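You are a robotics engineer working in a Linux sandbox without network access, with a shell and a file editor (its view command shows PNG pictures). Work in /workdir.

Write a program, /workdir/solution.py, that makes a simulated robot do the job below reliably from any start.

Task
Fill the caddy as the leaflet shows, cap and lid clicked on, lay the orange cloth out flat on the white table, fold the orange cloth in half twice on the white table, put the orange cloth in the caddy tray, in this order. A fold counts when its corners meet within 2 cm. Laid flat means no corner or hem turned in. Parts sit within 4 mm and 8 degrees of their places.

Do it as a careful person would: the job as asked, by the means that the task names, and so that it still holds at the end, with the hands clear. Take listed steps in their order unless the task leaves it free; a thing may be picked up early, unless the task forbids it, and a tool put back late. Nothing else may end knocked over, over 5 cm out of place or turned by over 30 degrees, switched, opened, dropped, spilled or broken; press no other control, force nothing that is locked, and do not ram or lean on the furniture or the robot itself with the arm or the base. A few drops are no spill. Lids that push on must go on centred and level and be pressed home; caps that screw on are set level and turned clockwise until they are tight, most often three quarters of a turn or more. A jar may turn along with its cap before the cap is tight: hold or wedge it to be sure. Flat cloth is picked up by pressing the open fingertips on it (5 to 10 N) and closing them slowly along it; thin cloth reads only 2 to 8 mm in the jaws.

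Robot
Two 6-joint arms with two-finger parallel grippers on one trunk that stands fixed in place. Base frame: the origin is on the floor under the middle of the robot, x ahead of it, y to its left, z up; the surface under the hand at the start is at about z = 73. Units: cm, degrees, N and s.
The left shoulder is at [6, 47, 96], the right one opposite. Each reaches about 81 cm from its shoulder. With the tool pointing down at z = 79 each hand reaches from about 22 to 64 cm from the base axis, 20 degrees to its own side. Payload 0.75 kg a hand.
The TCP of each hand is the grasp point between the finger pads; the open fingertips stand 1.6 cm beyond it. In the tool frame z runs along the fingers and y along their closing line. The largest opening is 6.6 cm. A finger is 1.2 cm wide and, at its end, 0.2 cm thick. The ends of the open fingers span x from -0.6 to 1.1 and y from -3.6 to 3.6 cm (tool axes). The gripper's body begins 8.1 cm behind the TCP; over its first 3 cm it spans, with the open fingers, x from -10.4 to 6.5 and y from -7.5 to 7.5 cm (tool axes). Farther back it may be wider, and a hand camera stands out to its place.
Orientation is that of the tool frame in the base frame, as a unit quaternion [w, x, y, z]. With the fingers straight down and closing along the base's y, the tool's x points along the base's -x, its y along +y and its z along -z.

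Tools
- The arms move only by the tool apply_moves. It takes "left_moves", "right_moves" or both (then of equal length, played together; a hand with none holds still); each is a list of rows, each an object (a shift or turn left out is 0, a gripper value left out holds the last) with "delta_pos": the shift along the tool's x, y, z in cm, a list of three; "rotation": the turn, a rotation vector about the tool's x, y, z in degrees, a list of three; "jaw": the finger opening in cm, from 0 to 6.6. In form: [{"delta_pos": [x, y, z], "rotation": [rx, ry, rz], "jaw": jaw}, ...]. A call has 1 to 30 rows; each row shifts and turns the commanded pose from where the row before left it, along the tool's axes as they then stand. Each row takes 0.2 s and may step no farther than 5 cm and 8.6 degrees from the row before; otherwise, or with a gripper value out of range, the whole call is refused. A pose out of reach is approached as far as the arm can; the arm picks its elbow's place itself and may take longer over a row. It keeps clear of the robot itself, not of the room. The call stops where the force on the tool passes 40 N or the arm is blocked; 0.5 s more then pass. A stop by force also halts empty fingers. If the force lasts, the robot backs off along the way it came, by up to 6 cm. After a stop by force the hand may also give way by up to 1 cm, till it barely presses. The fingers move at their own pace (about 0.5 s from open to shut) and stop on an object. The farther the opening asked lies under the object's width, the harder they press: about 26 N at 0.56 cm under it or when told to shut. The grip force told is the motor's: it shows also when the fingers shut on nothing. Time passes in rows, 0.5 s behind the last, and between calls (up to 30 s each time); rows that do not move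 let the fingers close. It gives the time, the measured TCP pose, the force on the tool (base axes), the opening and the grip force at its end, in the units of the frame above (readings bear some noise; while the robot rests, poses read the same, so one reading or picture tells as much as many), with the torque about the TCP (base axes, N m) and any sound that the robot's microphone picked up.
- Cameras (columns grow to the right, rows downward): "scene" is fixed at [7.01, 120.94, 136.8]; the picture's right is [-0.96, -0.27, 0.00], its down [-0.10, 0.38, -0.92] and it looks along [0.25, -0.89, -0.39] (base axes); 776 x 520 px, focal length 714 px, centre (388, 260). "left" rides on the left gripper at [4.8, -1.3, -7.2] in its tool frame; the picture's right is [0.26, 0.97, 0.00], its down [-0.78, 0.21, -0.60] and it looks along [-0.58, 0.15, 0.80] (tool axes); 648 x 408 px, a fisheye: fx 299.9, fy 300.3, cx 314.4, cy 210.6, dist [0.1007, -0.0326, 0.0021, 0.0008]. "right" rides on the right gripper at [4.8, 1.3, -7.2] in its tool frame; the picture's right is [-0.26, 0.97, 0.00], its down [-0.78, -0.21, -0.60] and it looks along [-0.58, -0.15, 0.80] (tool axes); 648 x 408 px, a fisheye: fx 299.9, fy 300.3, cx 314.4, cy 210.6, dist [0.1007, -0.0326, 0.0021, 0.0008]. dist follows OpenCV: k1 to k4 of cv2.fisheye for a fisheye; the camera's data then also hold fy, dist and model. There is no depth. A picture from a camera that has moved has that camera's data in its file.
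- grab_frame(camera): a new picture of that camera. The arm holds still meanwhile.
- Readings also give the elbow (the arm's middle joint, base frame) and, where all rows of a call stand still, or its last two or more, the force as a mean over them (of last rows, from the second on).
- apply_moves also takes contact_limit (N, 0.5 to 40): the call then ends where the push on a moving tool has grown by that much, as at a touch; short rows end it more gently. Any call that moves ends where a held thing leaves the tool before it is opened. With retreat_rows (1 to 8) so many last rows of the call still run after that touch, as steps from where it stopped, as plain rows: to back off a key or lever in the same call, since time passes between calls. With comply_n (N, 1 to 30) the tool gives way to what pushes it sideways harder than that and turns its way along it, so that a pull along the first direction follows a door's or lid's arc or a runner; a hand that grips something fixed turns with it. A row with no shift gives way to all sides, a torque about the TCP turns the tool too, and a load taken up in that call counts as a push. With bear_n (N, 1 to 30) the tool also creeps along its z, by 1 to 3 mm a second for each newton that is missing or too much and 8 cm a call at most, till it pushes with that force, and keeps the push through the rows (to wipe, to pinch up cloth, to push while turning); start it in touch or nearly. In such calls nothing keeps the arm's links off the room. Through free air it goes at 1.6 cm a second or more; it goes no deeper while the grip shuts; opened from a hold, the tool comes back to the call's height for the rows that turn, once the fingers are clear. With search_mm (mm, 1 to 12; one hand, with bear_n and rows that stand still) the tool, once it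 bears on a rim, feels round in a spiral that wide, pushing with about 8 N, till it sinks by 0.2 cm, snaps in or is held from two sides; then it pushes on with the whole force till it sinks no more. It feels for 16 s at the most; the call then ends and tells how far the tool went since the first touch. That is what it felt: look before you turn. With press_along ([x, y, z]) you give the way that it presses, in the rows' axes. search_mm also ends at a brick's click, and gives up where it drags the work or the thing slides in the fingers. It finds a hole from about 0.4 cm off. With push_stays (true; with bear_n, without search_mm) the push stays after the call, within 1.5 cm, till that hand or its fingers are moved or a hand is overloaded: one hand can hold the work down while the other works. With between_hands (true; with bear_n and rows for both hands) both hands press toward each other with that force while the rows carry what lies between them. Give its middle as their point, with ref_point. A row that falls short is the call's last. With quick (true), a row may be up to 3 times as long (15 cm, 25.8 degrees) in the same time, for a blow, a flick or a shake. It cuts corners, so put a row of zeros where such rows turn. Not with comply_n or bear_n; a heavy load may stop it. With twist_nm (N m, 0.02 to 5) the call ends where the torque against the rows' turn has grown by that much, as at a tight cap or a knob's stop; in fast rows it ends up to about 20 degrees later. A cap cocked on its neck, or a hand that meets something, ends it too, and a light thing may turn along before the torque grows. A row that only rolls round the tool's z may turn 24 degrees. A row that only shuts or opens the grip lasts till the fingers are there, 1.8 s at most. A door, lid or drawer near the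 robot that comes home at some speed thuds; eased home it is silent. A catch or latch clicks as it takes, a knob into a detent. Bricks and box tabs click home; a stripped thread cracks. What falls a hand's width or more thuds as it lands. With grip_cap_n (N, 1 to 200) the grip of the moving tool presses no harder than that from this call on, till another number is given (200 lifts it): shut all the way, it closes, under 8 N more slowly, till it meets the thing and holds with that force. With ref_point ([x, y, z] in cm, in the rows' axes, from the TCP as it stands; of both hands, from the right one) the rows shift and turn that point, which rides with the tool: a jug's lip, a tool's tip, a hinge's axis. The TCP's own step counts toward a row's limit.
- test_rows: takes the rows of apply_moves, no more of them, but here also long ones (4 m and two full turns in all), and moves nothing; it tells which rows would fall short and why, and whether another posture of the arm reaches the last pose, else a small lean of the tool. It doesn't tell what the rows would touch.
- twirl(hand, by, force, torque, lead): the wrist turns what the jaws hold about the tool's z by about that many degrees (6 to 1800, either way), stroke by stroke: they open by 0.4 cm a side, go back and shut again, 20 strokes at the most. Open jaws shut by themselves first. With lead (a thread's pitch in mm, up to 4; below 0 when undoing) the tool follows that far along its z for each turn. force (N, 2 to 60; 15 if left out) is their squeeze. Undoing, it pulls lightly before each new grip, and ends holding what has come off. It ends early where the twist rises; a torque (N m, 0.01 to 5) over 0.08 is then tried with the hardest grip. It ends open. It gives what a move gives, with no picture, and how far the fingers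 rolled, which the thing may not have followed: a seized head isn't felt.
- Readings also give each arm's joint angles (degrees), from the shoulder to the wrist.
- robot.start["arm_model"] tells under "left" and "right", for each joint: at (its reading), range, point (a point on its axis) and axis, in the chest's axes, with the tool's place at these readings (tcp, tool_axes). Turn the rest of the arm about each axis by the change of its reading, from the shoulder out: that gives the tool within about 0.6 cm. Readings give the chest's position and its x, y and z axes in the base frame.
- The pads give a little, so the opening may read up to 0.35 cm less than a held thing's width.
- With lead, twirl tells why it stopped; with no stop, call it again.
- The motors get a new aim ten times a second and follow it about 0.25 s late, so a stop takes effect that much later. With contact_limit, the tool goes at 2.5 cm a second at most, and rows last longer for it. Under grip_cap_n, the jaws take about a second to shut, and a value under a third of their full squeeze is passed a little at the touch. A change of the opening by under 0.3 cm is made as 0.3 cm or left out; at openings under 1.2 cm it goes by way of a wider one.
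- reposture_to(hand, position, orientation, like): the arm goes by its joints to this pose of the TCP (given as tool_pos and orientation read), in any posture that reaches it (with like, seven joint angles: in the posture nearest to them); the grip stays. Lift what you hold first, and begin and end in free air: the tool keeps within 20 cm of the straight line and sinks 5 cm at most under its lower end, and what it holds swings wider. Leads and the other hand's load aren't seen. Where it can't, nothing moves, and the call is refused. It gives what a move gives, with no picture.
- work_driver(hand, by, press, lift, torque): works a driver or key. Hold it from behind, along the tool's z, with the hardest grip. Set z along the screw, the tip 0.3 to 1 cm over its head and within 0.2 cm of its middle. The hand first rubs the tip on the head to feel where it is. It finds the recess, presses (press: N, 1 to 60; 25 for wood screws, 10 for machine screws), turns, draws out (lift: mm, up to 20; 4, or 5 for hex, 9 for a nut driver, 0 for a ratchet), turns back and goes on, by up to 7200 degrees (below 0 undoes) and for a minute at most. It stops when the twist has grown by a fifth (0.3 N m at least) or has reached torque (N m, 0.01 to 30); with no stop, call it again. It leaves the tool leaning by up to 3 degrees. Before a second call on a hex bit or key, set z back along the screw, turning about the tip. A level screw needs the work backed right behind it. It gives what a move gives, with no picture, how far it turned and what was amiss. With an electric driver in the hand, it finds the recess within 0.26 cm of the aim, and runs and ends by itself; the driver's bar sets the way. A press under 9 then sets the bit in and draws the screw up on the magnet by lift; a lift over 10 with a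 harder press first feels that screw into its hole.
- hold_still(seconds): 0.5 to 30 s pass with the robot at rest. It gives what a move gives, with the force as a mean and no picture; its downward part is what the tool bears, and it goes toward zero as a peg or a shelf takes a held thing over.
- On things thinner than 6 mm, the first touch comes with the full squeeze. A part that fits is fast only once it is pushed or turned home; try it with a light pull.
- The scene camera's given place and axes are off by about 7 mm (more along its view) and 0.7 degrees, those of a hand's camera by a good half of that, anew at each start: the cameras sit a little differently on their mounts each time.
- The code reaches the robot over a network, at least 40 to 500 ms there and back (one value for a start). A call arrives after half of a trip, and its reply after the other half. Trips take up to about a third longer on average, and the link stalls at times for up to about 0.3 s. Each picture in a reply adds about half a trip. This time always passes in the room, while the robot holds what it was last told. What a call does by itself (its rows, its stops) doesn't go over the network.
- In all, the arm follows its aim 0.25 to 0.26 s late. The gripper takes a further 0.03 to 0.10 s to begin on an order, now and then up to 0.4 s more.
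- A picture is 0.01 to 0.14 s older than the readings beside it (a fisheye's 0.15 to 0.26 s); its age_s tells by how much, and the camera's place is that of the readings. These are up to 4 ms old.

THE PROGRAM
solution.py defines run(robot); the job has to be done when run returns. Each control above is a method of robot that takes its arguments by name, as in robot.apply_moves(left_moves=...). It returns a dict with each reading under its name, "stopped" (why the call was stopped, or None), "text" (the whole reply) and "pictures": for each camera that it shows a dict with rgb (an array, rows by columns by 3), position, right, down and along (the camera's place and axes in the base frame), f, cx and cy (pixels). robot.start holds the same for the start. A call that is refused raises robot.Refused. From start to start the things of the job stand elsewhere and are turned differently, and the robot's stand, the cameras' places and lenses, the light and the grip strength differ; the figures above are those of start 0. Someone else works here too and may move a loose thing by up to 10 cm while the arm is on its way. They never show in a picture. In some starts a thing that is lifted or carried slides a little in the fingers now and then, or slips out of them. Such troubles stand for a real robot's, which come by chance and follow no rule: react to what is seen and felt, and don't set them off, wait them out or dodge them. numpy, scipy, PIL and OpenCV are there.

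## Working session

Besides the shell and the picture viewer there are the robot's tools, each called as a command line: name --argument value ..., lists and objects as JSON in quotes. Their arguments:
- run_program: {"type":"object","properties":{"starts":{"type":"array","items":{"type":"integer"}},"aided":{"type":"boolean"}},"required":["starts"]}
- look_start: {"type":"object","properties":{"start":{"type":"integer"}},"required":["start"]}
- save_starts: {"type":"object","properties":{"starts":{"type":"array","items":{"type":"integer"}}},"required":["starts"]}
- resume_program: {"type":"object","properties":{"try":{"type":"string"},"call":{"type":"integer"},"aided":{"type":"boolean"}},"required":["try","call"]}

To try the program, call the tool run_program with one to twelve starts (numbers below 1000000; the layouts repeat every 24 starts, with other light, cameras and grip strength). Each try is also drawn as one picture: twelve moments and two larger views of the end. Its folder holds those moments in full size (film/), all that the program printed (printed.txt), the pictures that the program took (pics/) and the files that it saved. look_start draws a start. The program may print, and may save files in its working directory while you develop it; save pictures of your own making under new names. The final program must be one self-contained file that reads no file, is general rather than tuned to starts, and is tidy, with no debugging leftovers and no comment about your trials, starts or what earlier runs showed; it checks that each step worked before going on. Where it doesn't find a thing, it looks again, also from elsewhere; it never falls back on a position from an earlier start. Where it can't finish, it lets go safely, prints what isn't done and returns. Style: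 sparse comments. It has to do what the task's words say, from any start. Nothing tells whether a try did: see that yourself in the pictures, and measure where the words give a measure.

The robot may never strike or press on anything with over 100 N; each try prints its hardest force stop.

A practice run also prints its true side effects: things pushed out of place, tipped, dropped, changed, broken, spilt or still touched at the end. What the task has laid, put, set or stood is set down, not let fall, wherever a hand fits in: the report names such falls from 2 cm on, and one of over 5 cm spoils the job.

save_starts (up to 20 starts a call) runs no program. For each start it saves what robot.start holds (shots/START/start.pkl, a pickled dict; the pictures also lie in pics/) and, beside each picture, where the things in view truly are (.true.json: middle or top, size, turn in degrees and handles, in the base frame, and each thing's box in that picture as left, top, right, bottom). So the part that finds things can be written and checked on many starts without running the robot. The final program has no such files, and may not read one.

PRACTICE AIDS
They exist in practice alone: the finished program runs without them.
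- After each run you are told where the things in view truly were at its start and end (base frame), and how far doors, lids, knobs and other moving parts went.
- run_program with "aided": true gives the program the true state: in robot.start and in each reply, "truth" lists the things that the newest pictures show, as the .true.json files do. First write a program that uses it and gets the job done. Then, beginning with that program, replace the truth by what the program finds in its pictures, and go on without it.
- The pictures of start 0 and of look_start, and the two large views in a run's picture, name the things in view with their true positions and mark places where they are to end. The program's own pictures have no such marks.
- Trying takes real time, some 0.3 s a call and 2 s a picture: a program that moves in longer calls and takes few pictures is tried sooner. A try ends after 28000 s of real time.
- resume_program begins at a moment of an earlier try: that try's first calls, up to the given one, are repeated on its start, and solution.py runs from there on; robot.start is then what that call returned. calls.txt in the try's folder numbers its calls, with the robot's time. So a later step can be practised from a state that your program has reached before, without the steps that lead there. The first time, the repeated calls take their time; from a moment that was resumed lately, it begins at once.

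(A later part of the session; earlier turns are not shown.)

```bash
cd /workdir; cat src/f_sheet.py src/a_core.py src/b_view.py
```

```text
# ---------------------------------------------------------------- the cloth as seen from above

SIDE = 27.0


def across(v):
    return vec(-v[1], v[0])


def angle_between(a, b):
    return abs(wrap(heading(a) - heading(b)))


def line_through(points):
    middle = points.mean(0)
    along = np.linalg.svd(points - middle, full_matrices=False)[2][0]
    return middle, along * np.sign(along @ (points[-1] - points[0]))


def in_order(corners):
    """Near right, near left, far right and far left corner."""
    corners = corners[np.argsort(corners[:, 0])]
    return [p for pair in (corners[:2], corners[2:]) for p in pair[np.argsort(pair[:, 1])]]


def box_of(sheet):
    return in_order(cv2.boxPoints(cv2.minAreaRect(np.float32(sheet.outline))).astype(float))


class Corner:
    """A convex corner of an outline. Its sides lead ahead and back along the outline and stay straight for runs."""

    def __init__(self, outline, index):
        self.index, self.sides, self.runs, middles = index, [], [], []
        for way in (1, -1):
            points = outline[(index + way * np.arange(len(outline) // 2)) % len(outline)]
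            end = 14
            for _ in range(4):
                middle, along = line_through(points[3:min(max(end - 3, 14), 40)])
                end = 3 + int(np.argmax(np.r_[np.abs((points[3:] - middle) @ across(along)) > 0.7, True]))
            middles.append(middle)
            self.sides.append(along)
            self.runs.append(norm(points[end - 1] - points[0]))
        self.angle = angle_between(*self.sides)
        self.p = outline[index]
        meet = middles[0] + self.sides[0] * np.linalg.lstsq(np.column_stack(self.sides), middles[1] - middles[0], None)[0][0]
        self.blunt = norm(meet - self.p)
        if self.blunt < 1.2:
            self.p = meet
        self.trueness = math.exp(-((self.angle - 88) / 18) ** 2 - (self.blunt / 1.2) ** 2) * min(1, min(self.runs) / 6)


class Sheet:
    """The cloth's outline. Each later group of views overrides the earlier ones where it sees."""
    CELL, STEP, LOW = 0.2, 0.25, vec(18, -62)

    def __init__(self, *groups, level=TABLE + 0.15):
        grid = self.LOW + self.CELL * np.moveaxis(np.indices((290, 580)), 0, -1)
        points = np.dstack([grid, np.full(grid.shape[:2], level)])
        shown = np.full(grid.shape[:2], np.nan, np.float32)
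        for views in groups:
            least = np.fmin.reduce([self.cloth_in(view, points) for view in views])
            shown = np.where(np.isnan(least), shown, least)
        self.groups, self.level, self.unseen = groups, level, np.isnan(shown)
        labels, n = ndimage.label(cv2.morphologyEx((shown > 0.42).view(np.uint8), cv2.MORPH_OPEN, np.ones((3, 3), np.uint8)))
        sizes = np.bincount(labels.ravel(), minlength=2)[1:]
        self.found = sizes.max() * self.CELL ** 2 > 12
        self.corners, self.whole = [], False
        if not self.found:
            return
        self.mask = ndimage.binary_fill_holes(labels == 1 + sizes.argmax())
        self.mask |= (shown > 0.42) & ndimage.binary_dilation(self.mask, iterations=3)
        self.whole = not (ndimage.binary_dilation(self.mask, iterations=2) & ~self.mask & self.unseen).any()
        self.area = self.mask.sum() * self.CELL ** 2
        self.middle = grid[self.mask].mean(0)
        self.inside = np.float32(self.CELL * np.where(self.mask, ndimage.distance_transform_edt(self.mask) - 0.5,
                                                      0.5 - ndimage.distance_transform_edt(~self.mask)))
        contours = cv2.findContours(self.mask.view(np.uint8), cv2.RETR_EXTERNAL, cv2.CHAIN_APPROX_NONE)[0]
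        ring = self.LOW + self.CELL * ndimage.gaussian_filter1d(max(contours, key=len)[:, 0, ::-1] * 1.0, 1, 0, mode='wrap')
        if cv2.contourArea(np.float32(ring), True) < 0:
            ring = ring[::-1]
        ring = np.vstack([ring, ring[:1]])
        along = np.r_[0, np.cumsum(np.linalg.norm(np.diff(ring, axis=0), axis=1))]
        self.outline = np.column_stack([np.interp(np.arange(0, along[-1], self.STEP), along, c) for c in ring.T])
        ahead, back = np.roll(self.outline, -9, 0) - self.outline, self.outline - np.roll(self.outline, 9, 0)
        bend = wrap(np.degrees(np.arctan2(ahead[:, 1], ahead[:, 0]) - np.arctan2(back[:, 1], back[:, 0])))
        peaks = (bend > 28) & (bend == ndimage.maximum_filter1d(bend, 15, mode='wrap'))
        self.corners = [Corner(self.outline, k) for k in np.flatnonzero(peaks)]

    @staticmethod
    def cloth_in(view, points):
        """How orange each point looks; not a number where something dark or the picture's edge hides it."""
        hue, saturation, value = np.moveaxis(view.hsv, -1, 0)
        orange = saturation * np.clip(2 - np.abs(wrap(hue - COLOURS['orange'][0])) / 9, 0, 1)
        dark = cv2.dilate(((value < 0.42) & (saturation < 0.3)).view(np.uint8), np.ones((5, 5), np.uint8)) > 0
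        px = view.pixels(points)
        hidden = (sample(dark.view(np.uint8), px, cv2.INTER_NEAREST) > 0) | ~view.sees(px)
        return np.where(hidden, np.nan, sample(np.float32(orange), px))

    def value_at(self, image, points):
        return sample(image, ((np.asarray(points) - self.LOW) / self.CELL)[..., ::-1])

    def depth(self, points):
        """How far points lie inside the outline."""
        return self.value_at(self.inside, points)

    def creased(self, corner, inward):
        """How far inside the outline the last view still shows an edge or a roll, on the way in from a corner."""
        view = self.groups[-1][-1]
        ahead, aside = np.mgrid[-1:10.5:0.1, -2:2:0.1]
        points = corner + ahead[..., None] * inward + aside[..., None] * across(inward)
        px = view.pixels(np.dstack([points, np.full(ahead.shape, self.level)]))
        slope = 10 * ndimage.gaussian_gradient_magnitude(np.log(sample(view.rgb[..., 0], px) + 5), 1.5)
        depth = np.minimum(self.depth(points), (ahead - np.abs(aside)) / 1.414 + 0.5)
        inside = (depth > 0.4) & ndimage.binary_erosion(view.sees(px), iterations=5)
        depths = np.sort(depth[inside & (slope > max(0.3, 4 * np.median(slope[inside]) if inside.any() else 0))])
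        return depths[-15] if len(depths) > 25 else 0.0

    def between(self, a, b):
        """The outline from one corner ahead to another."""
        return np.roll(self.outline, -a.index, 0)[:(b.index - a.index) % len(self.outline) + 1]

    def corner_near(self, p, within):
        edge = ndimage.binary_dilation(self.unseen, iterations=3).view(np.uint8)
        near = [c for c in self.corners if norm(c.p - p) < within and not self.value_at(edge, self.outline[c.index])]
        return min(near, key=lambda c: norm(c.p - p) + abs(c.angle - 88) / 30, default=None)

    def quad(self):
        """The four corners that span most of the cloth, anticlockwise, and how far the outline strays from them."""
        if len(self.corners) < 4:
            return None, 99.0
        best = max(itertools.combinations(self.corners, 4), key=lambda cs: cv2.contourArea(np.float32([c.p for c in cs])))
        stray = max(np.abs((self.between(a, b) - a.p) @ across(unit(b.p - a.p))).max()
                    for a, b in zip(best, best[1:] + best[:1]))
        return np.array([c.p for c in best]), stray
import collections
import itertools
import math

import cv2
import numpy as np
from scipy import ndimage
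from scipy.optimize import least_squares
from scipy.spatial.transform import Rotation

UP = np.array([0.0, 0.0, 1.0])
TABLE = 73.0
UPPER_ARM, FOREARM, HAND, LOWEST_RISE = 30.59, 30.0, 19.97, 8.7


class Trouble(Exception):
    """A step that cannot be finished."""


def vec(*a):
    return np.array(a, float)


def norm(v):
    return float(np.linalg.norm(v))


def unit(v):
    return np.asarray(v, float) / max(norm(v), 1e-9)


def capped(v, length):
    return unit(v) * min(norm(v), length)


def at(xy, z):
    return vec(xy[0], xy[1], z)


def wrap(a, period=360.0):
    return (a + period / 2) % period - period / 2


def heading(v):
    return math.degrees(math.atan2(v[1], v[0]))


def toward(angle):
    return vec(math.cos(math.radians(angle)), math.sin(math.radians(angle)))


def turn(rotvec_deg):
    return Rotation.from_rotvec(np.radians(rotvec_deg)).as_matrix()


def turn_of(matrix):
    return np.degrees(Rotation.from_matrix(matrix).as_rotvec())


def tipped(tilt):
    return turn([tilt[1], -tilt[0], 0])


def attitude(yaw, tilt=(0, 0)):
    """Tool axes. The camera looks toward yaw; the fingers are tipped toward tilt, by its length in degrees."""
    return tipped(tilt) @ turn([0, 0, yaw]) @ np.diag([-1.0, 1.0, -1.0])


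def angles_of(R):
    tilt = math.degrees(math.acos(np.clip(-R[2, 2], -1, 1))) * unit(R[:2, 2])
    return heading(-(tipped(tilt).T @ R)[:, 0]), tilt


def pose(p, yaw, tilt=(0, 0)):
    """A hand's pose as six numbers that may be interpolated."""
    return np.r_[p, yaw, tilt].astype(float)


def axes(q):
    return attitude(q[3], q[4:])


# ---------------------------------------------------------------- pictures

COLOURS = {'red': (3, 9, 0.35), 'orange': (23.5, 9, 0.33), 'yellow': (52, 8, 0.45), 'blue': (209, 12, 0.33),
           'purple': (275, 20, 0.25)}  # hue, its tolerance, least saturation


class View:
    """A picture and the pose of the camera that took it."""

    def __init__(self, picture):
        self.rgb = cv2.GaussianBlur(np.asarray(picture['rgb'], np.float32), (0, 0), 0.8)
        self.grey = self.rgb.mean(2)
        u, _, vt = np.linalg.svd(np.column_stack([picture['right'], picture['down'], picture['along']]))
        self.R, self.p = u @ vt, vec(*picture['position'])
        self.focal = vec(picture['f'], picture.get('fy', picture['f']))
        self.centre = vec(picture['cx'], picture['cy'])
        self.angle = np.linspace(0, 1.5, 600)
        if picture.get('model') == 'fisheye':
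            self.radius = self.angle * np.polyval(np.r_[np.ravel(picture['dist'])[::-1], 1], self.angle ** 2)
        else:
            self.radius = np.tan(self.angle)
        rows, cols = np.indices(self.grey.shape)
        self.clear = np.hypot((cols - self.centre[0]) / self.focal[0], (rows - self.centre[1]) / self.focal[1]) < 1.08
        self.clear[:2] = self.clear[-2:] = self.clear[:, :2] = self.clear[:, -2:] = False
        px = self.rgb[::4, ::4][self.clear[::4, ::4]]
        plain = np.ptp(px, axis=1) < 0.35 * px.max(1) + 1
        px = px[plain] if plain.sum() > 200 else px
        self.white = np.median(px[px.mean(1) >= np.percentile(px.mean(1), 70)], 0) + 1
        self.hsv = cv2.cvtColor((self.rgb / self.white).astype(np.float32), cv2.COLOR_RGB2HSV)

    def tint(self, colour):
        """How strongly each pixel shows a colour."""
        if colour == 'white':
            return 0.5 * (1 - self.hsv[..., 1]) * self.hsv[..., 2]
        hue, tolerance, _ = COLOURS[colour]
        off = np.abs(wrap(self.hsv[..., 0] - hue)) / tolerance
        return self.hsv[..., 1] * self.hsv[..., 2] * np.clip(2 - off, 0, 1)

    def mask(self, colour):
        hue, tolerance, least = COLOURS[colour]
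        h, s, v = np.moveaxis(self.hsv, -1, 0)
        return (np.abs(wrap(h - hue)) < tolerance) & (s > least) & (s * v > 0.07)

    def image_of(self, local):
        r = np.hypot(local[..., 0], local[..., 1]) + 1e-9
        scale = np.interp(np.arctan2(r, local[..., 2]), self.angle, self.radius) / r
        return self.centre + self.focal * local[..., :2] * scale[..., None]

    def pixels(self, points):
        return self.image_of((np.asarray(points, float) - self.p) @ self.R)

    def rays(self, pixels):
        q = (np.asarray(pixels, float) - self.centre) / self.focal
        r = np.hypot(q[..., 0], q[..., 1]) + 1e-9
        angle = np.interp(r, self.radius, self.angle)
        return np.concatenate([q * (np.sin(angle) / r)[..., None], np.cos(angle)[..., None]], -1) @ self.R.T

    def on_level(self, pixels, z):
        d = self.rays(pixels)
        return self.p + d * ((z - self.p[2]) / np.minimum(d[..., 2], -1e-3))[..., None]

    def sees(self, pixels):
        return sample(self.clear.view(np.uint8), pixels, cv2.INTER_NEAREST) > 0


def sample(image, pixels, mode=cv2.INTER_LINEAR):
    q = np.asarray(pixels, np.float32)
    flat = q.reshape(-1, 2)
    padded = np.zeros((max(1, -(-len(flat) // 256)) * 256, 2), np.float32)
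    padded[:len(flat)] = flat
    out = cv2.remap(image, padded.reshape(-1, 256, 2), None, mode)
    return out.reshape(-1, *image.shape[2:])[:len(flat)].reshape(q.shape[:-1] + image.shape[2:])


def segment(a, b, step):
    """Points along a line, each with a close neighbour that gives its direction."""
    a, b = np.asarray(a, float), np.asarray(b, float)
    n = max(2, int(norm(b - a) / step))
    points = a + np.outer((np.arange(n) + 0.5) / n, b - a)
    return np.stack([points, points + 0.01 * unit(b - a)], 1)


def arc(centre, radius, start=0.0, end=2 * math.pi, n=48):
    a = (start + (end - start) * (np.arange(n) + 0.5) / n)[:, None] + vec(0, 0.01 * np.sign(end - start))
    return centre + radius * np.stack([np.cos(a), np.sin(a), 0 * a], -1)


def normals_of(pairs):
    t = pairs[:, 1] - pairs[:, 0]
    return np.column_stack([t[:, 1], -t[:, 0]]) / (np.linalg.norm(t, axis=1, keepdims=True) + 1e-12)


def nearest_edges(image, pixels, normals, signs, reach, least):
    """Offset along each normal to the best step of the given sign, and whether there is one."""
    steps = np.arange(-reach - 2, reach + 3)
    profile = sample(image, pixels[:, None] + steps[None, :, None] * normals[:, None])
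    slope = (profile[:, 2:] - profile[:, :-2]) * np.reshape(signs, (-1, 1))
    left, mid, right = slope[:, :-2], slope[:, 1:-1], slope[:, 2:]
    steps = steps[2:-2]
    peaks = np.where((mid >= left) & (mid > right) & (mid > least), np.sqrt(np.abs(mid)), 0)
    peaks = peaks * np.exp(-0.5 * (steps / (0.6 * reach + 0.5)) ** 2)
    k, rows = peaks.argmax(1), np.arange(len(pixels))
    a, b, c = left[rows, k], mid[rows, k], right[rows, k]
    return steps[k] + np.clip(0.5 * (c - a) / np.maximum(2 * b - a - c, 1e-6), -0.5, 0.5), peaks[rows, k] > 0


def fit_edges(image, edges, x, prior, reaches, least):
    """Fits parameters x so that a model's edges lie on the picture's.

    edges(x) gives the signs of the edges in view and a function from parameters to their pixel pairs.
    prior is (mean, spread) of x. Gives x, the share of edge points that fit, and their number.
    """
    x = np.array(x, float)
    mean, spread = (np.asarray(a, float) for a in prior)
    share, count = 0.0, 0
    for reach in reaches:
        signs, place = edges(x)
        if len(signs) < 8:
            return x, 0.0, 0
        pairs = place(x)
        base, normals = pairs[:, 0], normals_of(pairs)
        offset, found = nearest_edges(image, base, normals, signs, reach, least)
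        jac = np.column_stack([((place(x + 1e-3 * e)[:, 0] - base) * normals).sum(1) / 1e-3 for e in np.eye(len(x))])
        step, miss = np.zeros(len(x)), offset
        for width in (reach, 0.5 * reach, 0.3 * reach, 0.2 * reach + 0.2):
            w = found / (1 + (miss / width) ** 2) ** 2 / (0.15 * reach + 0.7) ** 2
            step = np.linalg.solve(jac.T @ (w[:, None] * jac) + np.diag(spread ** -2),
                                   jac.T @ (w * offset) + (mean - x) * spread ** -2)
            miss = offset - jac @ step
        x = x + step
        count = int((found & (np.abs(miss) < 1.2)).sum())
        share = count / len(signs)
    return x, share, count
```

```bash
cd /workdir; cat src/d_arm.py src/e_cell.py
```

```text
# ---------------------------------------------------------------- the arms

def raised(q, by):
    return q + vec(0, 0, by, 0, 0, 0)


def tip_of(q):
    return q[:3] + axes(q) @ PAD


def tip_pose(p, yaw, tilt=(0, 0)):
    return pose(p - attitude(yaw, tilt) @ PAD, yaw, tilt)


def clearance(q, gap, balls):
    """Least distance from the hand at a pose to balls (x, y, z, radius), or to each of several sets of them."""
    x, y, z = np.moveaxis((balls[..., :3] - q[:3]) @ axes(q), -1, 0)
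    y, back = np.abs(y), np.clip(PAD[2] - z, 0, 7)

    def box(x0, x1, y0, y1, end):
        return np.linalg.norm([np.maximum(np.maximum(x0 - x, x - x1), 0), np.maximum(np.maximum(y0 - y, y - y1), 0),
                               np.maximum(z - end, 0)], axis=0)

    fingers = box(-0.16 - 0.4 * back, 0.83 + 0.31 * back, gap / 2, gap / 2 + 0.25 + 0.41 * back, PAD[2])
    body = [box(-3.5, 3.5, 0, 7.5, -8), box(-10.4, 0, 0, 3.2, -8), box(-12, 0, 0, 3.2, -9), box(0, 6.5, 0, 3.2, -6.3)]
    return (np.minimum.reduce([fingers, *body]) - balls[..., 3]).min(-1)


def sunk(balls, *depths):
    """Balls as a hand meets them from several heights."""
    return np.vstack([balls - (0, 0, depth, 0) for depth in depths])


def hand_balls(q):
    balls = np.array([(0, 0, -1, 2.8), (0, 0, -5.5, 4), (0, 5, -10, 3), (0, -5, -10, 3), (-8.8, 0, -11.8, 3.3),
                      (4, 0, -9, 2.8), (0, 0, -12, 4.5), (0, 0, -19, 4.5)])
    return np.column_stack([q[:3] + balls[:, :3] @ axes(q).T, balls[:, 3]])


def parted(poses, room):
    """The poses of both hands, leaned apart about their fingertips as far as is needed to leave room between them."""
    if len(poses) < 2:
        return poses
    a, b = poses.values()
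    inward = unit((b - a)[:2])
    for lean in range(0, 32, 2):
        pair = [tip_pose(tip_of(q), q[3], q[4:] + way * lean * inward) for q, way in ((a, 1), (b, -1))]
        if clearance(pair[0], 1, hand_balls(pair[1])) > room:
            break
    return dict(zip(poses, pair))


class Arm:
    """One arm. Poses are true ones: the readings, corrected for the offsets of the joints."""
    PLAY = vec(0.28, 0.8, 0.4, 0.22, 0.17, 0.4)  # degrees by which friction lets each joint trail its command
    SAG = vec(0, -0.4, 0, 0, 0, 0)

    def __init__(self, rig, side):
        self.rig, self.side, self.sign = rig, side, 1 if side == 'left' else -1
        self.shoulder = vec(*rig.robot.start['arm_model'][side]['point'][1]) + rig.robot.start['chest position']
        self.mount = Mount(side)
        self.offsets, self.sag = np.zeros(6), self.SAG
        self.read(rig.robot.start)
        self.sync()

    def read(self, reply):
        w, x, y, z = reply[self.side + '_orientation']
        self.reading = vec(*reply[self.side + '_tool_pos']), Rotation.from_quat([x, y, z, w]).as_matrix()
        self.gap, self.force = reply[self.side + '_finger_gap'], vec(*reply[self.side + '_force'])

    def sync(self):
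        self.command = self.reading

    def bound_drift(self):
        """In free air the command lies no farther from the reading than load and friction can hold the arm."""
        lag = self.joints_to(*self.command)
        excess = self.levers(*self.reading) @ (lag - np.clip(lag, self.SAG - self.PLAY - 0.9, self.SAG + self.PLAY + 0.9))
        self.command = self.command[0] - excess[:3], turn(-excess[3:]) @ self.command[1]
        self.sag = np.clip(np.clip(self.SAG, lag - self.PLAY, lag + self.PLAY), -1.1, 1.1)

    def links(self, p, R):
        """Wrist and elbow from the shoulder, and the axes of the six joints, with the tool at a pose."""
        wrist = p - HAND * R[:, 2] - self.shoulder
        out, side = unit(wrist[:2]), unit(vec(-wrist[1], wrist[0], 0))
        bent = math.degrees(math.acos(min(1.0, norm(wrist) / (UPPER_ARM + FOREARM))))
        r, z = UPPER_ARM * toward(heading((norm(wrist[:2]), wrist[2])) + bent)
        forearm = unit(wrist - at(r * out, z))
        return wrist, at(r * out, z), np.array([UP, side, side, forearm, unit(np.cross(forearm, R[:, 2])), R[:, 2]])

    def levers(self, p, R):
        """The shift and the turn of the tool for a degree of each joint."""
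        wrist, elbow, joints = self.links(p, R)
        arms = p - self.shoulder - np.array([0 * wrist, 0 * wrist, elbow, wrist, wrist, wrist])
        return np.hstack([np.radians(np.cross(joints, arms)), joints]).T

    def true(self, p, R):
        error = self.levers(p, R) @ self.offsets
        return p + error[:3], turn(error[3:]) @ R

    def told(self, q, rounds=3):
        """What the robot reads when the hand is truly at a pose."""
        goal = p, R = q[:3], axes(q)
        for _ in range(rounds):
            error = self.levers(p, R) @ self.offsets
            p, R = goal[0] - error[:3], turn(-error[3:]) @ goal[1]
        return p, R

    def as_pose(self, p, R):
        yaw, tilt = angles_of(R)
        return pose(p, self.yaw_at(p, yaw), tilt)

    @property
    def now(self):
        return self.as_pose(*self.true(*self.reading))

    @property
    def aim(self):
        return self.as_pose(*self.true(*self.command))

    @property
    def tip(self):
        return tip_of(self.now)

    def azimuth(self, p):
        return heading(p[:2] - self.shoulder[:2])

    def yaw_at(self, p, yaw):
        return self.azimuth(p) + wrap(yaw - self.azimuth(p))

    def spare(self, q):
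        """By about how many cm a pose lies within reach and within the wrist's ranges."""
        p, R = self.told(q, 1)
        wrist, _, (_, side, _, forearm, hinge, along) = self.links(p, R)
        bend, roll = (math.degrees(math.acos(np.clip(c, -1, 1))) for c in (forearm @ along, hinge @ side))
        yaw = q[3] - self.azimuth(q)
        spin = yaw + wrap(heading((hinge @ R[:, 1], -hinge @ R[:, 0])) - yaw)
        r, z = norm(wrist[:2]), wrist[2]
        outer = UPPER_ARM + FOREARM - norm(wrist)
        if heading((r, z)) < LOWEST_RISE and r > UPPER_ARM:
            outer = FOREARM - norm(vec(r, z) - UPPER_ARM * toward(LOWEST_RISE))
        return min(outer, norm(wrist) - 16, (bend - 15) / 5, (124 - bend) / 3, (140 - roll) / 8, (172 - abs(spin)) / 5)

    def eased(self, q, spare=1.0, most=70):
        """The pose, leaned outward about the fingertips as far as is needed to reach it."""
        tip, best = tip_of(q), (self.spare(q), q)
        for lean in np.arange(1.5, min(most, 38 + 3 * (tip[2] - TABLE)) - norm(q[4:]), 1.5):
            if best[0] >= spare:
                break
            leaned = tip_pose(tip, q[3], q[4:] + lean * toward(self.azimuth(tip)))
            best = max(best, (self.spare(leaned), leaned), key=lambda option: option[0])
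        return best[1]

    def tip_at(self, p, yaw=None, tilt=(0, 0)):
        return self.eased(tip_pose(p, self.azimuth(p) if yaw is None else self.yaw_at(p, yaw), tilt))

    def viewing(self, target, height, yaw, tilt=(0, 0)):
        """A pose that shows the target just short of the gap between the fingers, the camera so far above it."""
        R = attitude(yaw, tilt)
        ray = R @ self.mount.R @ vec(0, -0.25, 1)
        return pose(target + ray * height / ray[2] - R @ self.mount.p, yaw, tilt)

    def rows(self, poses, jaw=None):
        rows = []
        for q in poses:
            (p0, R0), (p, R) = self.command, self.told(q)
            shift, spin = capped((p - p0) @ R0, 4.98), capped(turn_of(R0.T @ R), 8.55)
            row = {'delta_pos': shift.tolist(), 'rotation': spin.tolist()}
            rows.append(row if jaw is None else dict(row, jaw=float(jaw)))
            self.command = p0 + R0 @ shift, R0 @ turn(spin)
        return rows

    def go(self, *way, **options):
        return self.rig.go({self: way}, **options)

    def fly(self, *way, **options):
        """A long move through free air; by the joints if the wrist cannot follow the straight way."""
        stopped = self.go(*way, step=4.8, rest=1, **options)
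        if stopped == 'out of reach':
            p, R = self.told(raised(way[-1], max(0, TABLE + 22 - way[-1][2])))
            try:
                self.read(self.rig.robot.reposture_to(hand=self.side, position=p.tolist(), like=[0, 20, 0, 80, 0, 80, 0],
                                                      orientation=np.roll(Rotation.from_matrix(R).as_quat(), 1).tolist()))
            except self.rig.robot.Refused:
                return stopped
            self.sync()
            stopped = self.go(way[-1], rest=1, **options)
        self.bound_drift()
        return stopped

    def joints_to(self, p, R):
        return np.linalg.solve(self.levers(*self.reading), np.r_[p - self.reading[0], turn_of(R @ self.reading[1].T)])

    def led(self, q):
        """The way to a near pose, each joint given the lead that its friction and its load take up."""
        wanted = self.joints_to(*self.told(q))
        lead = self.levers(*self.reading) @ (self.sag + self.PLAY * np.clip(wanted / 0.1, -1, 1))
        return [self.as_pose(end[:3] + lead[:3], turn(lead[3:]) @ axes(end)) for end in (self.now, q)]

    def learn_sag(self, before):
        moved, lag = -self.joints_to(*before), self.joints_to(*self.command)
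        sag = self.sag + np.where(np.abs(moved) > 0.3, 0.6, 0) * (lag - self.PLAY * np.sign(moved) - self.sag)
        self.sag = np.clip(np.clip(sag, lag - self.PLAY, lag + self.PLAY), -1.1, 1.1)

    def creep(self, q, step=0.4, free=True):
        return self.rig.creep({self: q}, step, free)

    def settle(self, q, within, tries=3):
        for _ in range(tries):
            self.creep(q, max(0.3, norm(q[:3] - self.now[:3]) / 4))
            miss = tip_of(q) - self.tip
            if norm(miss[:2]) < within and abs(miss[2]) < 0.25:
                return

    def note_settle(self, *a):
        pass

    def jaw(self, opening, **options):
        return self.go(self.aim, jaw=opening, **options)

    def press(self, force, rest, **options):
        return self.rig.press({self: [{}] * rest}, force, **options)

    def unload(self):
        """Ends a push: the stop at a touch makes the robot take the measured pose as its command."""
        self.rig.play({self: [{'delta_pos': (-0.3 * UP @ self.command[1]).tolist()}] * 8}, contact_limit=0.5)
        self.sync()

    def look(self):
        return self.placed(View(self.rig.robot.grab_frame(camera=self.side)['pictures'][self.side]))

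    def placed(self, view):
        if self.mount.share < 0.85 and self.gap > 6:
            self.mount.measure(view, self.gap)
        view.arm, view.reading, view.whole = self, self.reading, view.clear
        view.clear = view.clear & ~self.mount.fingers(view, self.gap)
        return self.reckon(view)

    def reckon(self, view, error=np.zeros(6)):
        """Sets a view's pose by the readings that it was taken at."""
        p, R = self.true(*view.reading)
        R = turn(error[3:]) @ R
        view.R, view.p = R @ self.mount.R, p + error[:3] + R @ self.mount.p
        return view

    def error_in(self, view):
        """By how much the readings miss a view that was placed by the caddy."""
        R = view.R @ self.mount.R.T
        return np.r_[view.p - R @ self.mount.p - view.reading[0], turn_of(R @ view.reading[1].T)]


def in_steps(paths, cm, degrees):
    fine = {arm: path[:1] for arm, path in paths.items()}
    for goals in list(zip(*paths.values()))[1:]:
        spans = [goal - fine[arm][-1] for arm, goal in zip(paths, goals)]
        n = max(1, *(math.ceil(max(norm(s[:3]) / cm, norm(s[3:]) / degrees)) for s in spans))
        for arm, span in zip(paths, spans):
            fine[arm] += [fine[arm][-1] + span * k / n for k in range(1, n + 1)]
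    return fine


class Rig:
    def __init__(self, robot):
        self.robot = robot
        self.left, self.right = Arm(self, 'left'), Arm(self, 'right')
        self.arms = (self.left, self.right)
        self.heard, self.clicked = '', False

    def go(self, ways, step=4.0, jaw=None, rest=0, **options):
        """Moves hands through equally many poses, in time with each other. Gives why it stopped, or None."""
        paths = in_steps({arm: [arm.aim, *way] for arm, way in ways.items()}, step, 7.0)
        steps = [parted(dict(zip(paths, poses)), 0) for poses in list(zip(*paths.values()))[1:]]
        paths = in_steps({arm: [arm.aim] + [arm.eased(poses[arm], 0.5) for poses in steps] for arm in ways}, 4.9, 8.2)
        jaws = jaw if isinstance(jaw, dict) else dict.fromkeys(ways, jaw)
        return self.play({arm: arm.rows(path[1:] + [path[-1]] * rest, jaws[arm]) for arm, path in paths.items()}, **options)

    def press(self, rows, force, **options):
        """Plays rows while the hands bear down with a force."""
        along = unit(sum(-axes(arm.aim)[2] for arm in rows))
        stopped = self.play(rows, bear_n=force, press_along=along.tolist(), **options)
        for arm in () if stopped else rows:
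            p, R = arm.command
            arm.command = p + R @ along * ((arm.reading[0] - p) @ R @ along + 0.2 + force / 15), R
        return stopped

    def creep(self, goals, step, free=True):
        """A short, slow and exact move. free: nothing is touched on the way."""
        before = {arm: arm.reading for arm in goals}
        stopped = self.go({arm: arm.led(q) for arm, q in goals.items()}, step=step)
        for arm, q in goals.items():
            if free and not stopped:
                arm.learn_sag(before[arm])
            arm.note_settle(tip_of(q) - arm.tip)
        return stopped

    def play(self, rows, **options):
        self.heard = ''
        for k in range(0, max(map(len, rows.values())), 30):
            reply = self.robot.apply_moves(**{arm.side + '_moves': r[k:k + 30] for arm, r in rows.items()}, **options)
            self.heard += reply['text']
            self.clicked |= any(word in str(reply.get('heard')) for word in ('snap', 'click'))
            stopped = reply['stopped'] or ('out of reach' if 'out of reach' in reply['text'] else None)
            for arm in self.arms:
                arm.read(reply)
                if arm in rows and stopped:
                    arm.sync()
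            if stopped:
                return stopped
        return None


# ---------------------------------------------------------------- the work place

BENCH = (16.5, 83.0)  # front edge and top of the robot's own stand


class Cell(Rig):
    """The arms, and the caddy by which their readings are corrected."""

    def __init__(self, robot):
        super().__init__(robot)
        self.caddy, self.parts, self.fixtures = None, make_parts(), []
        self.views = [arm.placed(View(robot.start['pictures'][arm.side])) for arm in self.arms]

    def home(self, arm):
        return pose(arm.shoulder + vec(25, -3 * arm.sign, 4), 0)

    def park(self, *arms):
        ways = {arm: [raised(arm.aim, max(0, 92 - arm.aim[2])), self.home(arm)]
                for arm in arms if norm(arm.aim - self.home(arm)) > 3}
        if ways:
            self.go(ways, step=4.8)

    def look_from(self, arm, q, jaw=6.6):
        """A picture from high up, with the other arm out of the way."""
        self.park(*[other for other in self.arms if other is not arm and abs(other.now[1] - q[1]) < 45])
        arm.fly(raised(arm.aim, max(0, 92 - arm.aim[2])), arm.eased(q), jaw=jaw)
        return arm.look()

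    def facing(self, arm, p, target):
        """A pose at p that has the target in the open part of the picture."""
        yaw = arm.azimuth(p) + np.clip(wrap(heading(target - p) - arm.azimuth(p)), -150, 150)
        lean = math.degrees(math.atan2(norm((target - p)[:2]) + 4.8, p[2] + 7.2 - target[2])) - 20
        return pose(p, yaw, np.clip(lean, -15, 45) * toward(yaw))

    def adjust(self, views):
        """Fits the caddy's place and the offsets of all joints to views that were each placed by the caddy."""
        caddy, rows = self.caddy, views[0].grey.shape[0]
        usual = [np.linalg.inv(arm.levers(arm.shoulder + vec(42, 0, -8), attitude(0))) for arm in self.arms]

        def place(x):
            caddy.origin, caddy.R = at(x, TABLE), turn([0, 0, x[2]])
            errors = x[3:].reshape(-1, 6)
            for arm, to_joints, error in zip(self.arms, usual, errors):
                arm.offsets = to_joints @ error
            for view, error in zip(views, errors[2:]):
                view.arm.reckon(view, error)

        def edges(x):
            place(x)
            kept, signs = zip(*map(caddy.edges_seen, views))

            def image(x):
                place(x)
                return np.concatenate([view.pixels(caddy.world(caddy.pairs[keep])) + (0, k * rows)
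                                       for k, (view, keep) in enumerate(zip(views, kept))])

            return np.concatenate(signs), image

        x = np.r_[caddy.origin[:2], caddy.yaw, np.zeros(12), np.ravel([view.arm.error_in(view) for view in views])]
        prior = np.r_[x[:3], 0 * x[3:]], np.r_[9, 9, 20, ([0.2] * 3 + [2] * 3) * 2, ([0.1] * 3 + [0.15] * 3) * len(views)]
        x, share, _ = fit_edges(np.vstack([view.grey for view in views]), edges, x, prior, (3, 5, 4, 3, 2, 2), 5)
        place(x)
        self.fit_note = share, x
        return share > 0.7 and np.abs(x[15:]).max() < 0.6

    def sight(self, view, used):
        """Adds a view to those that the calibration rests on, if it shows the caddy."""
        caddy = self.caddy or Caddy.guess(view)
        share, count = caddy.locate(view.arm.reckon(view), 1.5 if used and view.arm is self.left else 3, 3.5, 8)
        if share > 0.65 and count > 80:
            self.caddy = caddy
            used.append(view)
            return self.adjust(used)
        return False

    def calibrate(self):
        for y in (-25, -40, -12):
            self.caddy, used = None, []
            if y != -25 or not self.sight(self.views[1], used):
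                self.views.append(self.look_from(self.right, pose(vec(32, y, 108), 0)))
                if not self.sight(self.views[-1], used):
                    continue
            middle, good = self.caddy.world([2, 0, 0]), []
            for arm, p in ((self.right, middle + vec(-17, -11, 31)), (self.right, middle + vec(-8, 0, 21)),
                           (self.right, middle + vec(-17, 19, 29)), (self.left, vec(30, max(middle[1] + 22, -8), 102))):
                self.views.append(self.look_from(arm, self.facing(arm, p, middle)))
                good.append(self.sight(self.views[-1], used))
            if good[-1] and len(used) > 3:
                for view in self.views:
                    view.arm.reckon(view)
                return
        raise Trouble('the cameras could not be set by the caddy')

    def set_caddy(self, caddy):
        self.caddy = caddy
        for part in self.parts:
            if part.placed:
                part.base = caddy.place_of(part, part.seat)

    def find_caddy(self, arm, hold=None):
        """Looks for the caddy from high up, wherever it stands now."""
        middle = self.caddy.world([2, 0, 0])
        for offset in ((-15, 0, 31), (-15, 12, 33), (-15, -12, 33)):
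            view = self.look_from(arm, self.facing(arm, middle + offset, middle), None if hold else 6.6)
            if hold:
                hold.part.hide(view, *hold.world())
            seen = Caddy.guess(view).seen_in(view, 3, 2.5, 8)
            if seen and seen.share > 0.55:
                return self.set_caddy(Caddy(seen.origin, seen.yaw))
        raise Trouble('the caddy was not found')

    def free_table(self, views):
        """Front, back, right and left bound of the bare table beside the caddy. What lies beyond is kept clear of."""
        right = self.caddy.world([(x, Caddy.HALF, 0) for x in (-Caddy.HALF, Caddy.END)])[:, 1].max()
        xs, ys = np.arange(19, 80, 0.25), np.arange(right + 2, 45, 0.5)
        grid = np.dstack([*np.meshgrid(xs, ys, indexing='ij'), np.full((len(xs), len(ys)), TABLE)])
        steps, green, printed = [], False, False
        for view in views:
            px = view.pixels(grid)
            hue, saturation, value = np.moveaxis(sample(view.hsv, px, cv2.INTER_NEAREST), -1, 0)
            seen = ndimage.binary_erosion(view.sees(px), iterations=3, border_value=1)
            plain = seen & ~ndimage.binary_dilation(saturation > 0.3, iterations=6)
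            shade = np.log(sample(view.rgb, px) + 10)
            steps.append(np.where(plain, np.abs(np.roll(shade, 2, 0) - np.roll(shade, -2, 0)).max(-1), np.nan))
            green = green | seen & (np.abs(hue - 75) < 30) & (saturation > 0.3)
            printed = printed | plain & (value < 0.7 * ndimage.maximum_filter(value, (7, 1)))
        step = np.ma.median(np.ma.masked_invalid(np.hstack(steps)[3:80]), 1).filled(0)
        lines = (step == ndimage.maximum_filter1d(step, 9)) & (step >= 0.5 * (step.max() + np.median(step)))
        self.room_note = step
        front = xs[3:80][lines].max() + 1.2
        back = grid[printed & (grid[..., 0] > front + 36), 0].min(initial=80) - 3
        labels, _ = ndimage.label(ndimage.binary_opening(green, iterations=2) & (grid[..., 0] < back) & (grid[..., 0] > front))
        large = (labels > 0) & (np.bincount(labels.ravel())[labels] > 200) & (grid[..., 1] > right + 20)
        left = grid[large, 1].min(initial=45)
        self.fixtures += [(back + 1 + z / 2, y, TABLE + z, 1) for y in np.arange(right - 20, 40, 2) for z in range(0, 27, 2)]
        self.fixtures += [(x, left + 2 + z / 2, TABLE + z, 2) for x in np.arange(front + 12, back, 2) for z in range(0, 8, 2)]
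        return front, back, right, left

    def obstacles(self, but=None):
        """What a hand may run into, as balls."""
        caddy, edge = self.caddy, Caddy.HALF - 0.2
        balls = [(BENCH[0] - 2, y, BENCH[1] - 2, 4.5) for y in range(-60, 60, 2)]
        balls += [(*caddy.world([*p, 1.7]), 0.5) for u in np.linspace(-edge, edge, 20) for e in (-edge, edge)
                  for p in ((u, e), (e, u))]
        balls += [(*caddy.world([x + r * math.cos(a), y + r * math.sin(a), top - 0.4]), 0.4)
                  for x, y, _, r, top in Caddy.SOCKETS.values() for a in np.arange(0, 6.2, 0.5)]
        balls += [ball for part in self.parts if part is not but and part.base is not None for ball in part.balls()]
        return np.array(balls + self.fixtures)
```

```bash
cd /workdir; cat src/i_fill.py
```

```text
# ---------------------------------------------------------------- filling the caddy

class Hold:
    """A part in a hand: its base and its axis in the tool frame."""

    def __init__(self, arm, part):
        q = arm.now
        self.arm, self.part, self.pitch = arm, part, norm(q[4:])
        part.foot = part.hidden = 0.0
        self.base, self.axis = (part.base - q[:3]) @ axes(q) * [1, 0, 1], unit(UP @ axes(q) * [1, 0, 1])

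    def world(self):
        q = self.arm.now
        return q[:3] + axes(q) @ self.base, axes(q) @ self.axis

    def pose(self, base, yaw, up=UP):
        """The hand's pose that stands the part on a point."""
        R = attitude(yaw, self.pitch * toward(yaw))
        R = Rotation.align_vectors([up], [R @ self.axis])[0].as_matrix() @ R
        return self.arm.as_pose(base - R @ self.base, R)

    def measure(self, view, hidden=0.0):
        """Follows the part if it has shifted in the fingers. hidden: how deep it is in its socket."""
        q, bands = self.arm.now, self.part.shown(hidden)
        best = self.part.fit(view, *self.world(), [0.15, 0.1, 0.15, 0.7, 1, 0.1], axes(q), bands)
        trial, least = best, max(best[2] + 0.1, 0.55)
        for _ in range(3 if best[2] < 0.88 else 0):
            trial = self.part.fit(view, *trial[:2], [0.3, 0.1, 0.5, 1, 5, 0.1], axes(q), bands)
            if trial[2] > least:
                best, least = trial, trial[2]
        old = self.base, self.axis
        if best[2] > 0.55:
            self.base, self.axis = (best[0] - q[:3]) @ axes(q), best[1] @ axes(q)
        note('     in hand %.2f' % best[2], self.base - old[0], np.degrees(self.axis - old[1]).round(1))
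        return best[2] > 0.55

    def kept(self):
        return abs(self.arm.gap - 2 * self.part.radius + 0.1) < 0.5


class Filling:
    def __init__(self, cell):
        self.cell, self.left, self.right = cell, cell.left, cell.right

    def on_table(self, base):
        return 20 < base[0] < self.cell.caddy.origin[0] + 19 and abs(base[1]) < 62

    def seek(self, part, views):
        found = part.find(views, self.on_table)
        part.base = part.base if found is None else found
        return found is not None

    def search(self, part):
        """Looks for a part from above, first where it was last seen."""
        spots = [vec(36, y) for y in (-30, -8, 14, -46)]
        if part.base is not None:
            spots.insert(0, part.base[:2])
        views, part.base = [], None
        for spot in spots:
            arm = self.left if spot[1] > -2 else self.right
            views.append(self.cell.look_from(arm, arm.viewing(at(spot, TABLE), 36, arm.azimuth(spot))))
            if self.seek(part, views):
                note(self.cell.robot.n, '  found', part.name, part.base)
                return
        raise Trouble('the %s was not found' % part.name)

    def best_yaw(self, arm, pose_for, gap, balls, around=165, least=0.8):
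        """The yaw at which the hand has most room to come straight down to a pose, or None."""
        best = (0.2, None)
        azimuth = arm.azimuth(pose_for(0))
        for off in np.linspace(-around, around, 23):
            q = pose_for(azimuth + off)
            spare = min(arm.spare(q), arm.spare(raised(q, 4)))
            if spare > least:
                room = min(clearance(raised(q, z), gap, balls) for z in (0, 2.5, 5, 8))
                best = max(best, (min(room, 2) + 0.1 * min(spare, 3) - 0.002 * abs(off), azimuth + off), key=lambda b: b[0])
        return best[1]

    def placing_yaw(self, arm, part, goal, pose_for, least):
        balls = self.cell.obstacles(part)
        balls = balls[np.linalg.norm(balls[:, :2] - goal[:2], axis=1) > 3.1]
        return self.best_yaw(arm, pose_for, 2 * part.radius + 1.4, balls, 66, least)

    def plan_grasp(self, arm, part, goal):
        """A grasp from which the part can also be stood on the goal, or None."""
        balls = self.cell.obstacles(part)
        for pitch in range(8, 39, 3):
            def grasp(yaw, base=part.base):
                return tip_pose(base + part.grip * UP, yaw, pitch * toward(yaw))

            if self.placing_yaw(arm, part, goal, lambda yaw: grasp(yaw, goal), 2.0) is not None:
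                yaw = self.best_yaw(arm, grasp, part.opening, balls)
                if yaw is not None:
                    return grasp(yaw)
        return None

    def travel(self, arm, q, part=None, **options):
        """Goes to a pose above everything on the way. A held part is carried no higher than need be."""
        high = TABLE + 14.5
        if part:
            balls, path = self.cell.obstacles(part), np.linspace(arm.tip, tip_of(q), 20)
            near = np.linalg.norm(balls[:, None, :2] - path[:, :2], axis=2).min(1) - balls[:, 3] < 6
            high = min(high, (balls[near, 2] + balls[near, 3]).max(initial=TABLE + 4) + 2.5) + part.grip
        return arm.fly(raised(arm.aim, max(0, high - arm.tip[2])), raised(q, max(0, high - tip_of(q)[2])), q, **options)

    def let_go(self, arm, part):
        arm.go(raised(arm.aim, 0.2), jaw=2 * part.radius + 1.4, rest=2)
        arm.creep(raised(arm.now, part.height - part.grip + 2.5), 1.5, False)

    def pick(self, arm, part, q):
        """Grips a part. Gives the hold, or None if the grasp has to be planned anew."""
        expected, over = part.base, part.height - part.grip + 2.5
        self.cell.park(*[other for other in self.cell.arms if other is not arm])
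        self.travel(arm, q + np.r_[-2 * toward(q[3]), over + 1.5, 0, 0, 0], jaw=part.opening)
        if not self.seek(part, [arm.look()]):
            note(self.cell.robot.n, '  NOT SEEN', part.name)
            return self.search(part)
        note(self.cell.robot.n, '  pick', arm.side, part.name, q.round(), 'seen', part.base - expected)
        if norm(part.base - expected) > 2.5:
            return None
        q[:3] += part.base - expected
        arm.go(raised(q, over))
        wait = max(0.3, 1.5 - part.grip)
        for _ in range(2):
            arm.settle(raised(q, wait), 0.3, 2)
            view = arm.look()
            base, _, share = max((part.fit(view, part.base + 0.3 * at(toward(q[3]), 0) * k, UP, [0.5, 0.5, 0.25, 0.1, 0.1, 0.1])
                                  for k in (0, -1, 1)), key=lambda fit: fit[2])
            note('     close %.2f' % share, base - part.base, 'miss', base + part.grip * UP - arm.tip)
            if share < 0.4:
                arm.go(raised(q, over))
                return None
            q[:3] += base - part.base
            part.base = base
            if norm((tip_of(q) - arm.tip)[:2]) < 0.6 and share > 0.7:
                break
        arm.settle(q, 0.2, 2 if part.grip > 1.5 else 1)
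        arm.jaw(0, rest=2)
        if part.foot:
            self.cell.fixtures.append((*part.base[:2], TABLE + 0.8, 2.4))
        hold = Hold(arm, part)
        note('     gap', arm.gap, hold.base, hold.axis)
        if not hold.kept():
            self.let_go(arm, part)
            return None
        arm.creep(raised(arm.now, 3.5), 1.0, False)
        return hold

    def sight_caddy(self, hold, slack):
        view = hold.arm.look()
        hold.measure(view)
        hold.part.hide(view, *hold.world())
        placed, clear = [part for part in self.cell.parts if part.placed], view.clear
        for part in placed:
            part.hide(view, part.base, UP, max(0, Caddy.SOCKETS[part.socket][4] - part.seat))
        seen = self.cell.caddy.seen_in(view, slack, 0.7)
        if hold.part.name == 'cap' and not (seen and seen.share > 0.7):
            view.clear, caddy = clear, self.cell.caddy
            base, _, share = placed[-1].fit(view, placed[-1].base, UP, [slack / 2, slack / 2, 0.1, 0.1, 0.1, 0.1])
            note('    by spray', share, base - placed[-1].base)
            if share > 0.6:
                seen = Caddy(caddy.origin, caddy.yaw)
                seen.origin, seen.R, seen.share, seen.count = caddy.origin + base - placed[-1].base, caddy.R, share, 0
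        if seen:
            self.cell.set_caddy(seen)
            note(self.cell.robot.n, '    caddy %.2f' % seen.share, seen.count, seen.origin, turn_of(seen.R), 'off', self.off(hold),
                 np.degrees(hold.world()[1] @ seen.R)[:2].round(1))
        return seen is not None and seen.share > 0.55

    def off(self, hold):
        """How far a held part is from its seat, in the caddy's axes."""
        return (hold.world()[0] - self.cell.caddy.place_of(hold.part, hold.part.seat)) @ self.cell.caddy.R

    def bring(self, hold):
        """Carries a part to above its place. Gives the yaw of the hand, or None if the part is lost."""
        arm, part, cell = hold.arm, hold.part, self.cell
        for _ in range(3):
            seat = cell.caddy.place_of(part, part.seat)
            yaw = self.placing_yaw(arm, part, seat, lambda yaw: hold.pose(seat, yaw), 0.5)
            if yaw is None:
                raise Trouble('the place of the %s is out of reach' % part.name)
            note('  bring', part.name, 'yaw', yaw, 'pitch', hold.pitch)
            self.travel(arm, hold.pose(cell.caddy.place_of(part, part.entry + 3.5), yaw), part)
            if not hold.kept():
                return None
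            if self.sight_caddy(hold, 1.5):
                return yaw
            note('  CADDY NOT SEEN')
            cell.find_caddy(arm, hold)
        raise Trouble('the caddy could not be made out')

    def insert(self, hold):
        """Lowers a part into its place and presses it home. Tells whether it got there."""
        arm, part, cell = hold.arm, hold.part, self.cell
        depth, clicks = part.entry - part.seat, part.name != part.socket
        short = max(depth - 1.3, 0.1)

        def above(height):
            return hold.pose(cell.caddy.place_of(part, part.seat + height), yaw, cell.caddy.R[:, 2])

        def inside():
            return self.off(hold)[2] < short + 0.45 + 0.17 * min(attempt, 2) and norm(self.off(hold)[:2]) < 0.9 and hold.kept()

        def state(label):
            note(cell.robot.n, '    ', label, self.off(hold), np.degrees(hold.world()[1])[:2].round(1), arm.gap, arm.force.round(),
                 [l[-20:] for l in cell.heard.split('\n') if l.startswith('heard') or 'first touch' in l])

        yaw = None
        for attempt in range(6):
            yaw = self.bring(hold) if yaw is None else yaw
            if yaw is None:
                return False
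            arm.settle(above(depth + 1.0), 0.3, 2)
            if not hold.kept():
                return False
            if not self.sight_caddy(hold, 0.4):
                yaw = None
                continue
            if norm(self.off(hold)[:2]) > 0.5:
                arm.settle(above(depth + 1.0), 0.2, 2)
                self.sight_caddy(hold, 0.4)
            arm.settle(above(depth + 0.4), 0.1)
            state('poised')
            cell.clicked = False
            arm.creep(above(short), 0.3, False)
            state('lowered')
            if not inside() and not cell.clicked:
                if not arm.press(9, rest=4, search_mm=3 + attempt // 2):
                    arm.unload()
                state('searched')
            if inside() and not clicks and self.off(hold)[2] > 0.6:
                arm.creep(raised(arm.now, 0.1 - self.off(hold)[2]), 0.5, False)
                state('seated')
            elif inside() and clicks and not cell.clicked:
                arm.creep(raised(arm.now, -0.9 - self.off(hold)[2]), 0.3, False)
                state('pushed')
                arm.unload()
            if inside() and not cell.clicked:
                hold.measure(arm.look(), 0 if clicks else depth - self.off(hold)[2])
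                state('checked')
            if cell.clicked or self.off(hold)[2] < 1.2 and inside():
                self.let_go(arm, part)
                return (not clicks or cell.clicked or self.press_home(part, above(0))) and self.seated(part)
            arm.creep(raised(arm.now, depth + 1.3 - self.off(hold)[2]), 0.8, False)
        raise Trouble('the %s would not go into its place' % part.name)

    def seated(self, part):
        """Whether the hand's camera shows a part upright in its place."""
        seat = self.cell.caddy.place_of(part, part.seat)
        hidden = part.entry - part.seat if part.name == part.socket else 0
        base, axis, share = part.fit(self.right.look(), seat, UP, [0.4, 0.4, 0.3, 1.5, 1.5, 0.1], bands=part.shown(hidden))
        note(self.cell.robot.n, '    SEATED %.2f' % share, base - seat, np.degrees(axis[:2]))
        return share > 0.5 and norm(base - seat) < 1.2

    def press_home(self, part, q):
        """Presses on top of a lid or cap with both fingertips. Tells whether it clicked."""
        arm = self.right
        top = tip_pose(self.cell.caddy.place_of(part, part.seat + part.height), q[3], q[4:])
        arm.go(raised(top, 2.5), jaw=1.2 * part.radius, rest=1)
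        arm.settle(raised(top, 1.1), 0.2)
        arm.creep(raised(top, -0.5), 0.4, False)
        if not self.cell.clicked:
            arm.press(28, rest=5)
        note(self.cell.robot.n, '    pressed home', self.cell.clicked, arm.tip - tip_of(top))
        arm.unload()
        arm.creep(raised(arm.now, 3), 1.5, False)
        return self.cell.clicked

    def relay(self, part):
        """The left hand brings a part within the right hand's reach."""
        balls, arm = self.cell.obstacles(part), self.left
        spots = [vec(x, y, TABLE) for x in range(30, 42, 2) for y in range(-10, 2, 2)]
        spot = max(spots, key=lambda p: min(7, (np.linalg.norm(balls[:, :2] - p[:2], axis=1) - balls[:, 3]).min())
                   - 0.05 * norm(p - vec(32, -5, TABLE)))
        q = self.plan_grasp(arm, part, spot)
        note('  relay', part.name, spot, q)
        if q is None:
            raise Trouble('the %s is out of reach' % part.name)
        hold = self.pick(arm, part, q)
        if not hold:
            return
        yaw = self.best_yaw(arm, lambda yaw: hold.pose(spot, yaw), part.opening, balls)
        self.travel(arm, hold.pose(spot + 3 * UP, yaw), part)
        if hold.kept():
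            hold.measure(arm.look())
            arm.settle(hold.pose(spot + 0.7 * UP, yaw), 1, 1)
            arm.creep(hold.pose(spot - 0.4 * UP, yaw), 0.4, False)
            note('  relayed', hold.world())
            self.let_go(arm, part)
        part.base = at(hold.world()[0], TABLE)

    def put(self, part):
        for _ in range(7):
            q = self.plan_grasp(self.right, part, self.cell.caddy.place_of(part, part.seat))
            if q is None:
                self.relay(part)
                continue
            hold = self.pick(self.right, part, q)
            if hold and self.insert(hold):
                part.base, part.placed = self.cell.caddy.place_of(part, part.seat), True
                return
            if hold:
                note(self.cell.robot.n, '  LOST', part.name, self.right.tip)
                part.base = at(self.right.tip, TABLE)
                self.search(part)
        raise Trouble('the %s could not be taken' % part.name)

    def fill(self):
        for part in self.cell.parts:
            self.seek(part, self.cell.views)
        for part in self.cell.parts:
            if part.base is None:
                self.search(part)
        for part in self.cell.parts:
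            self.put(part)
```

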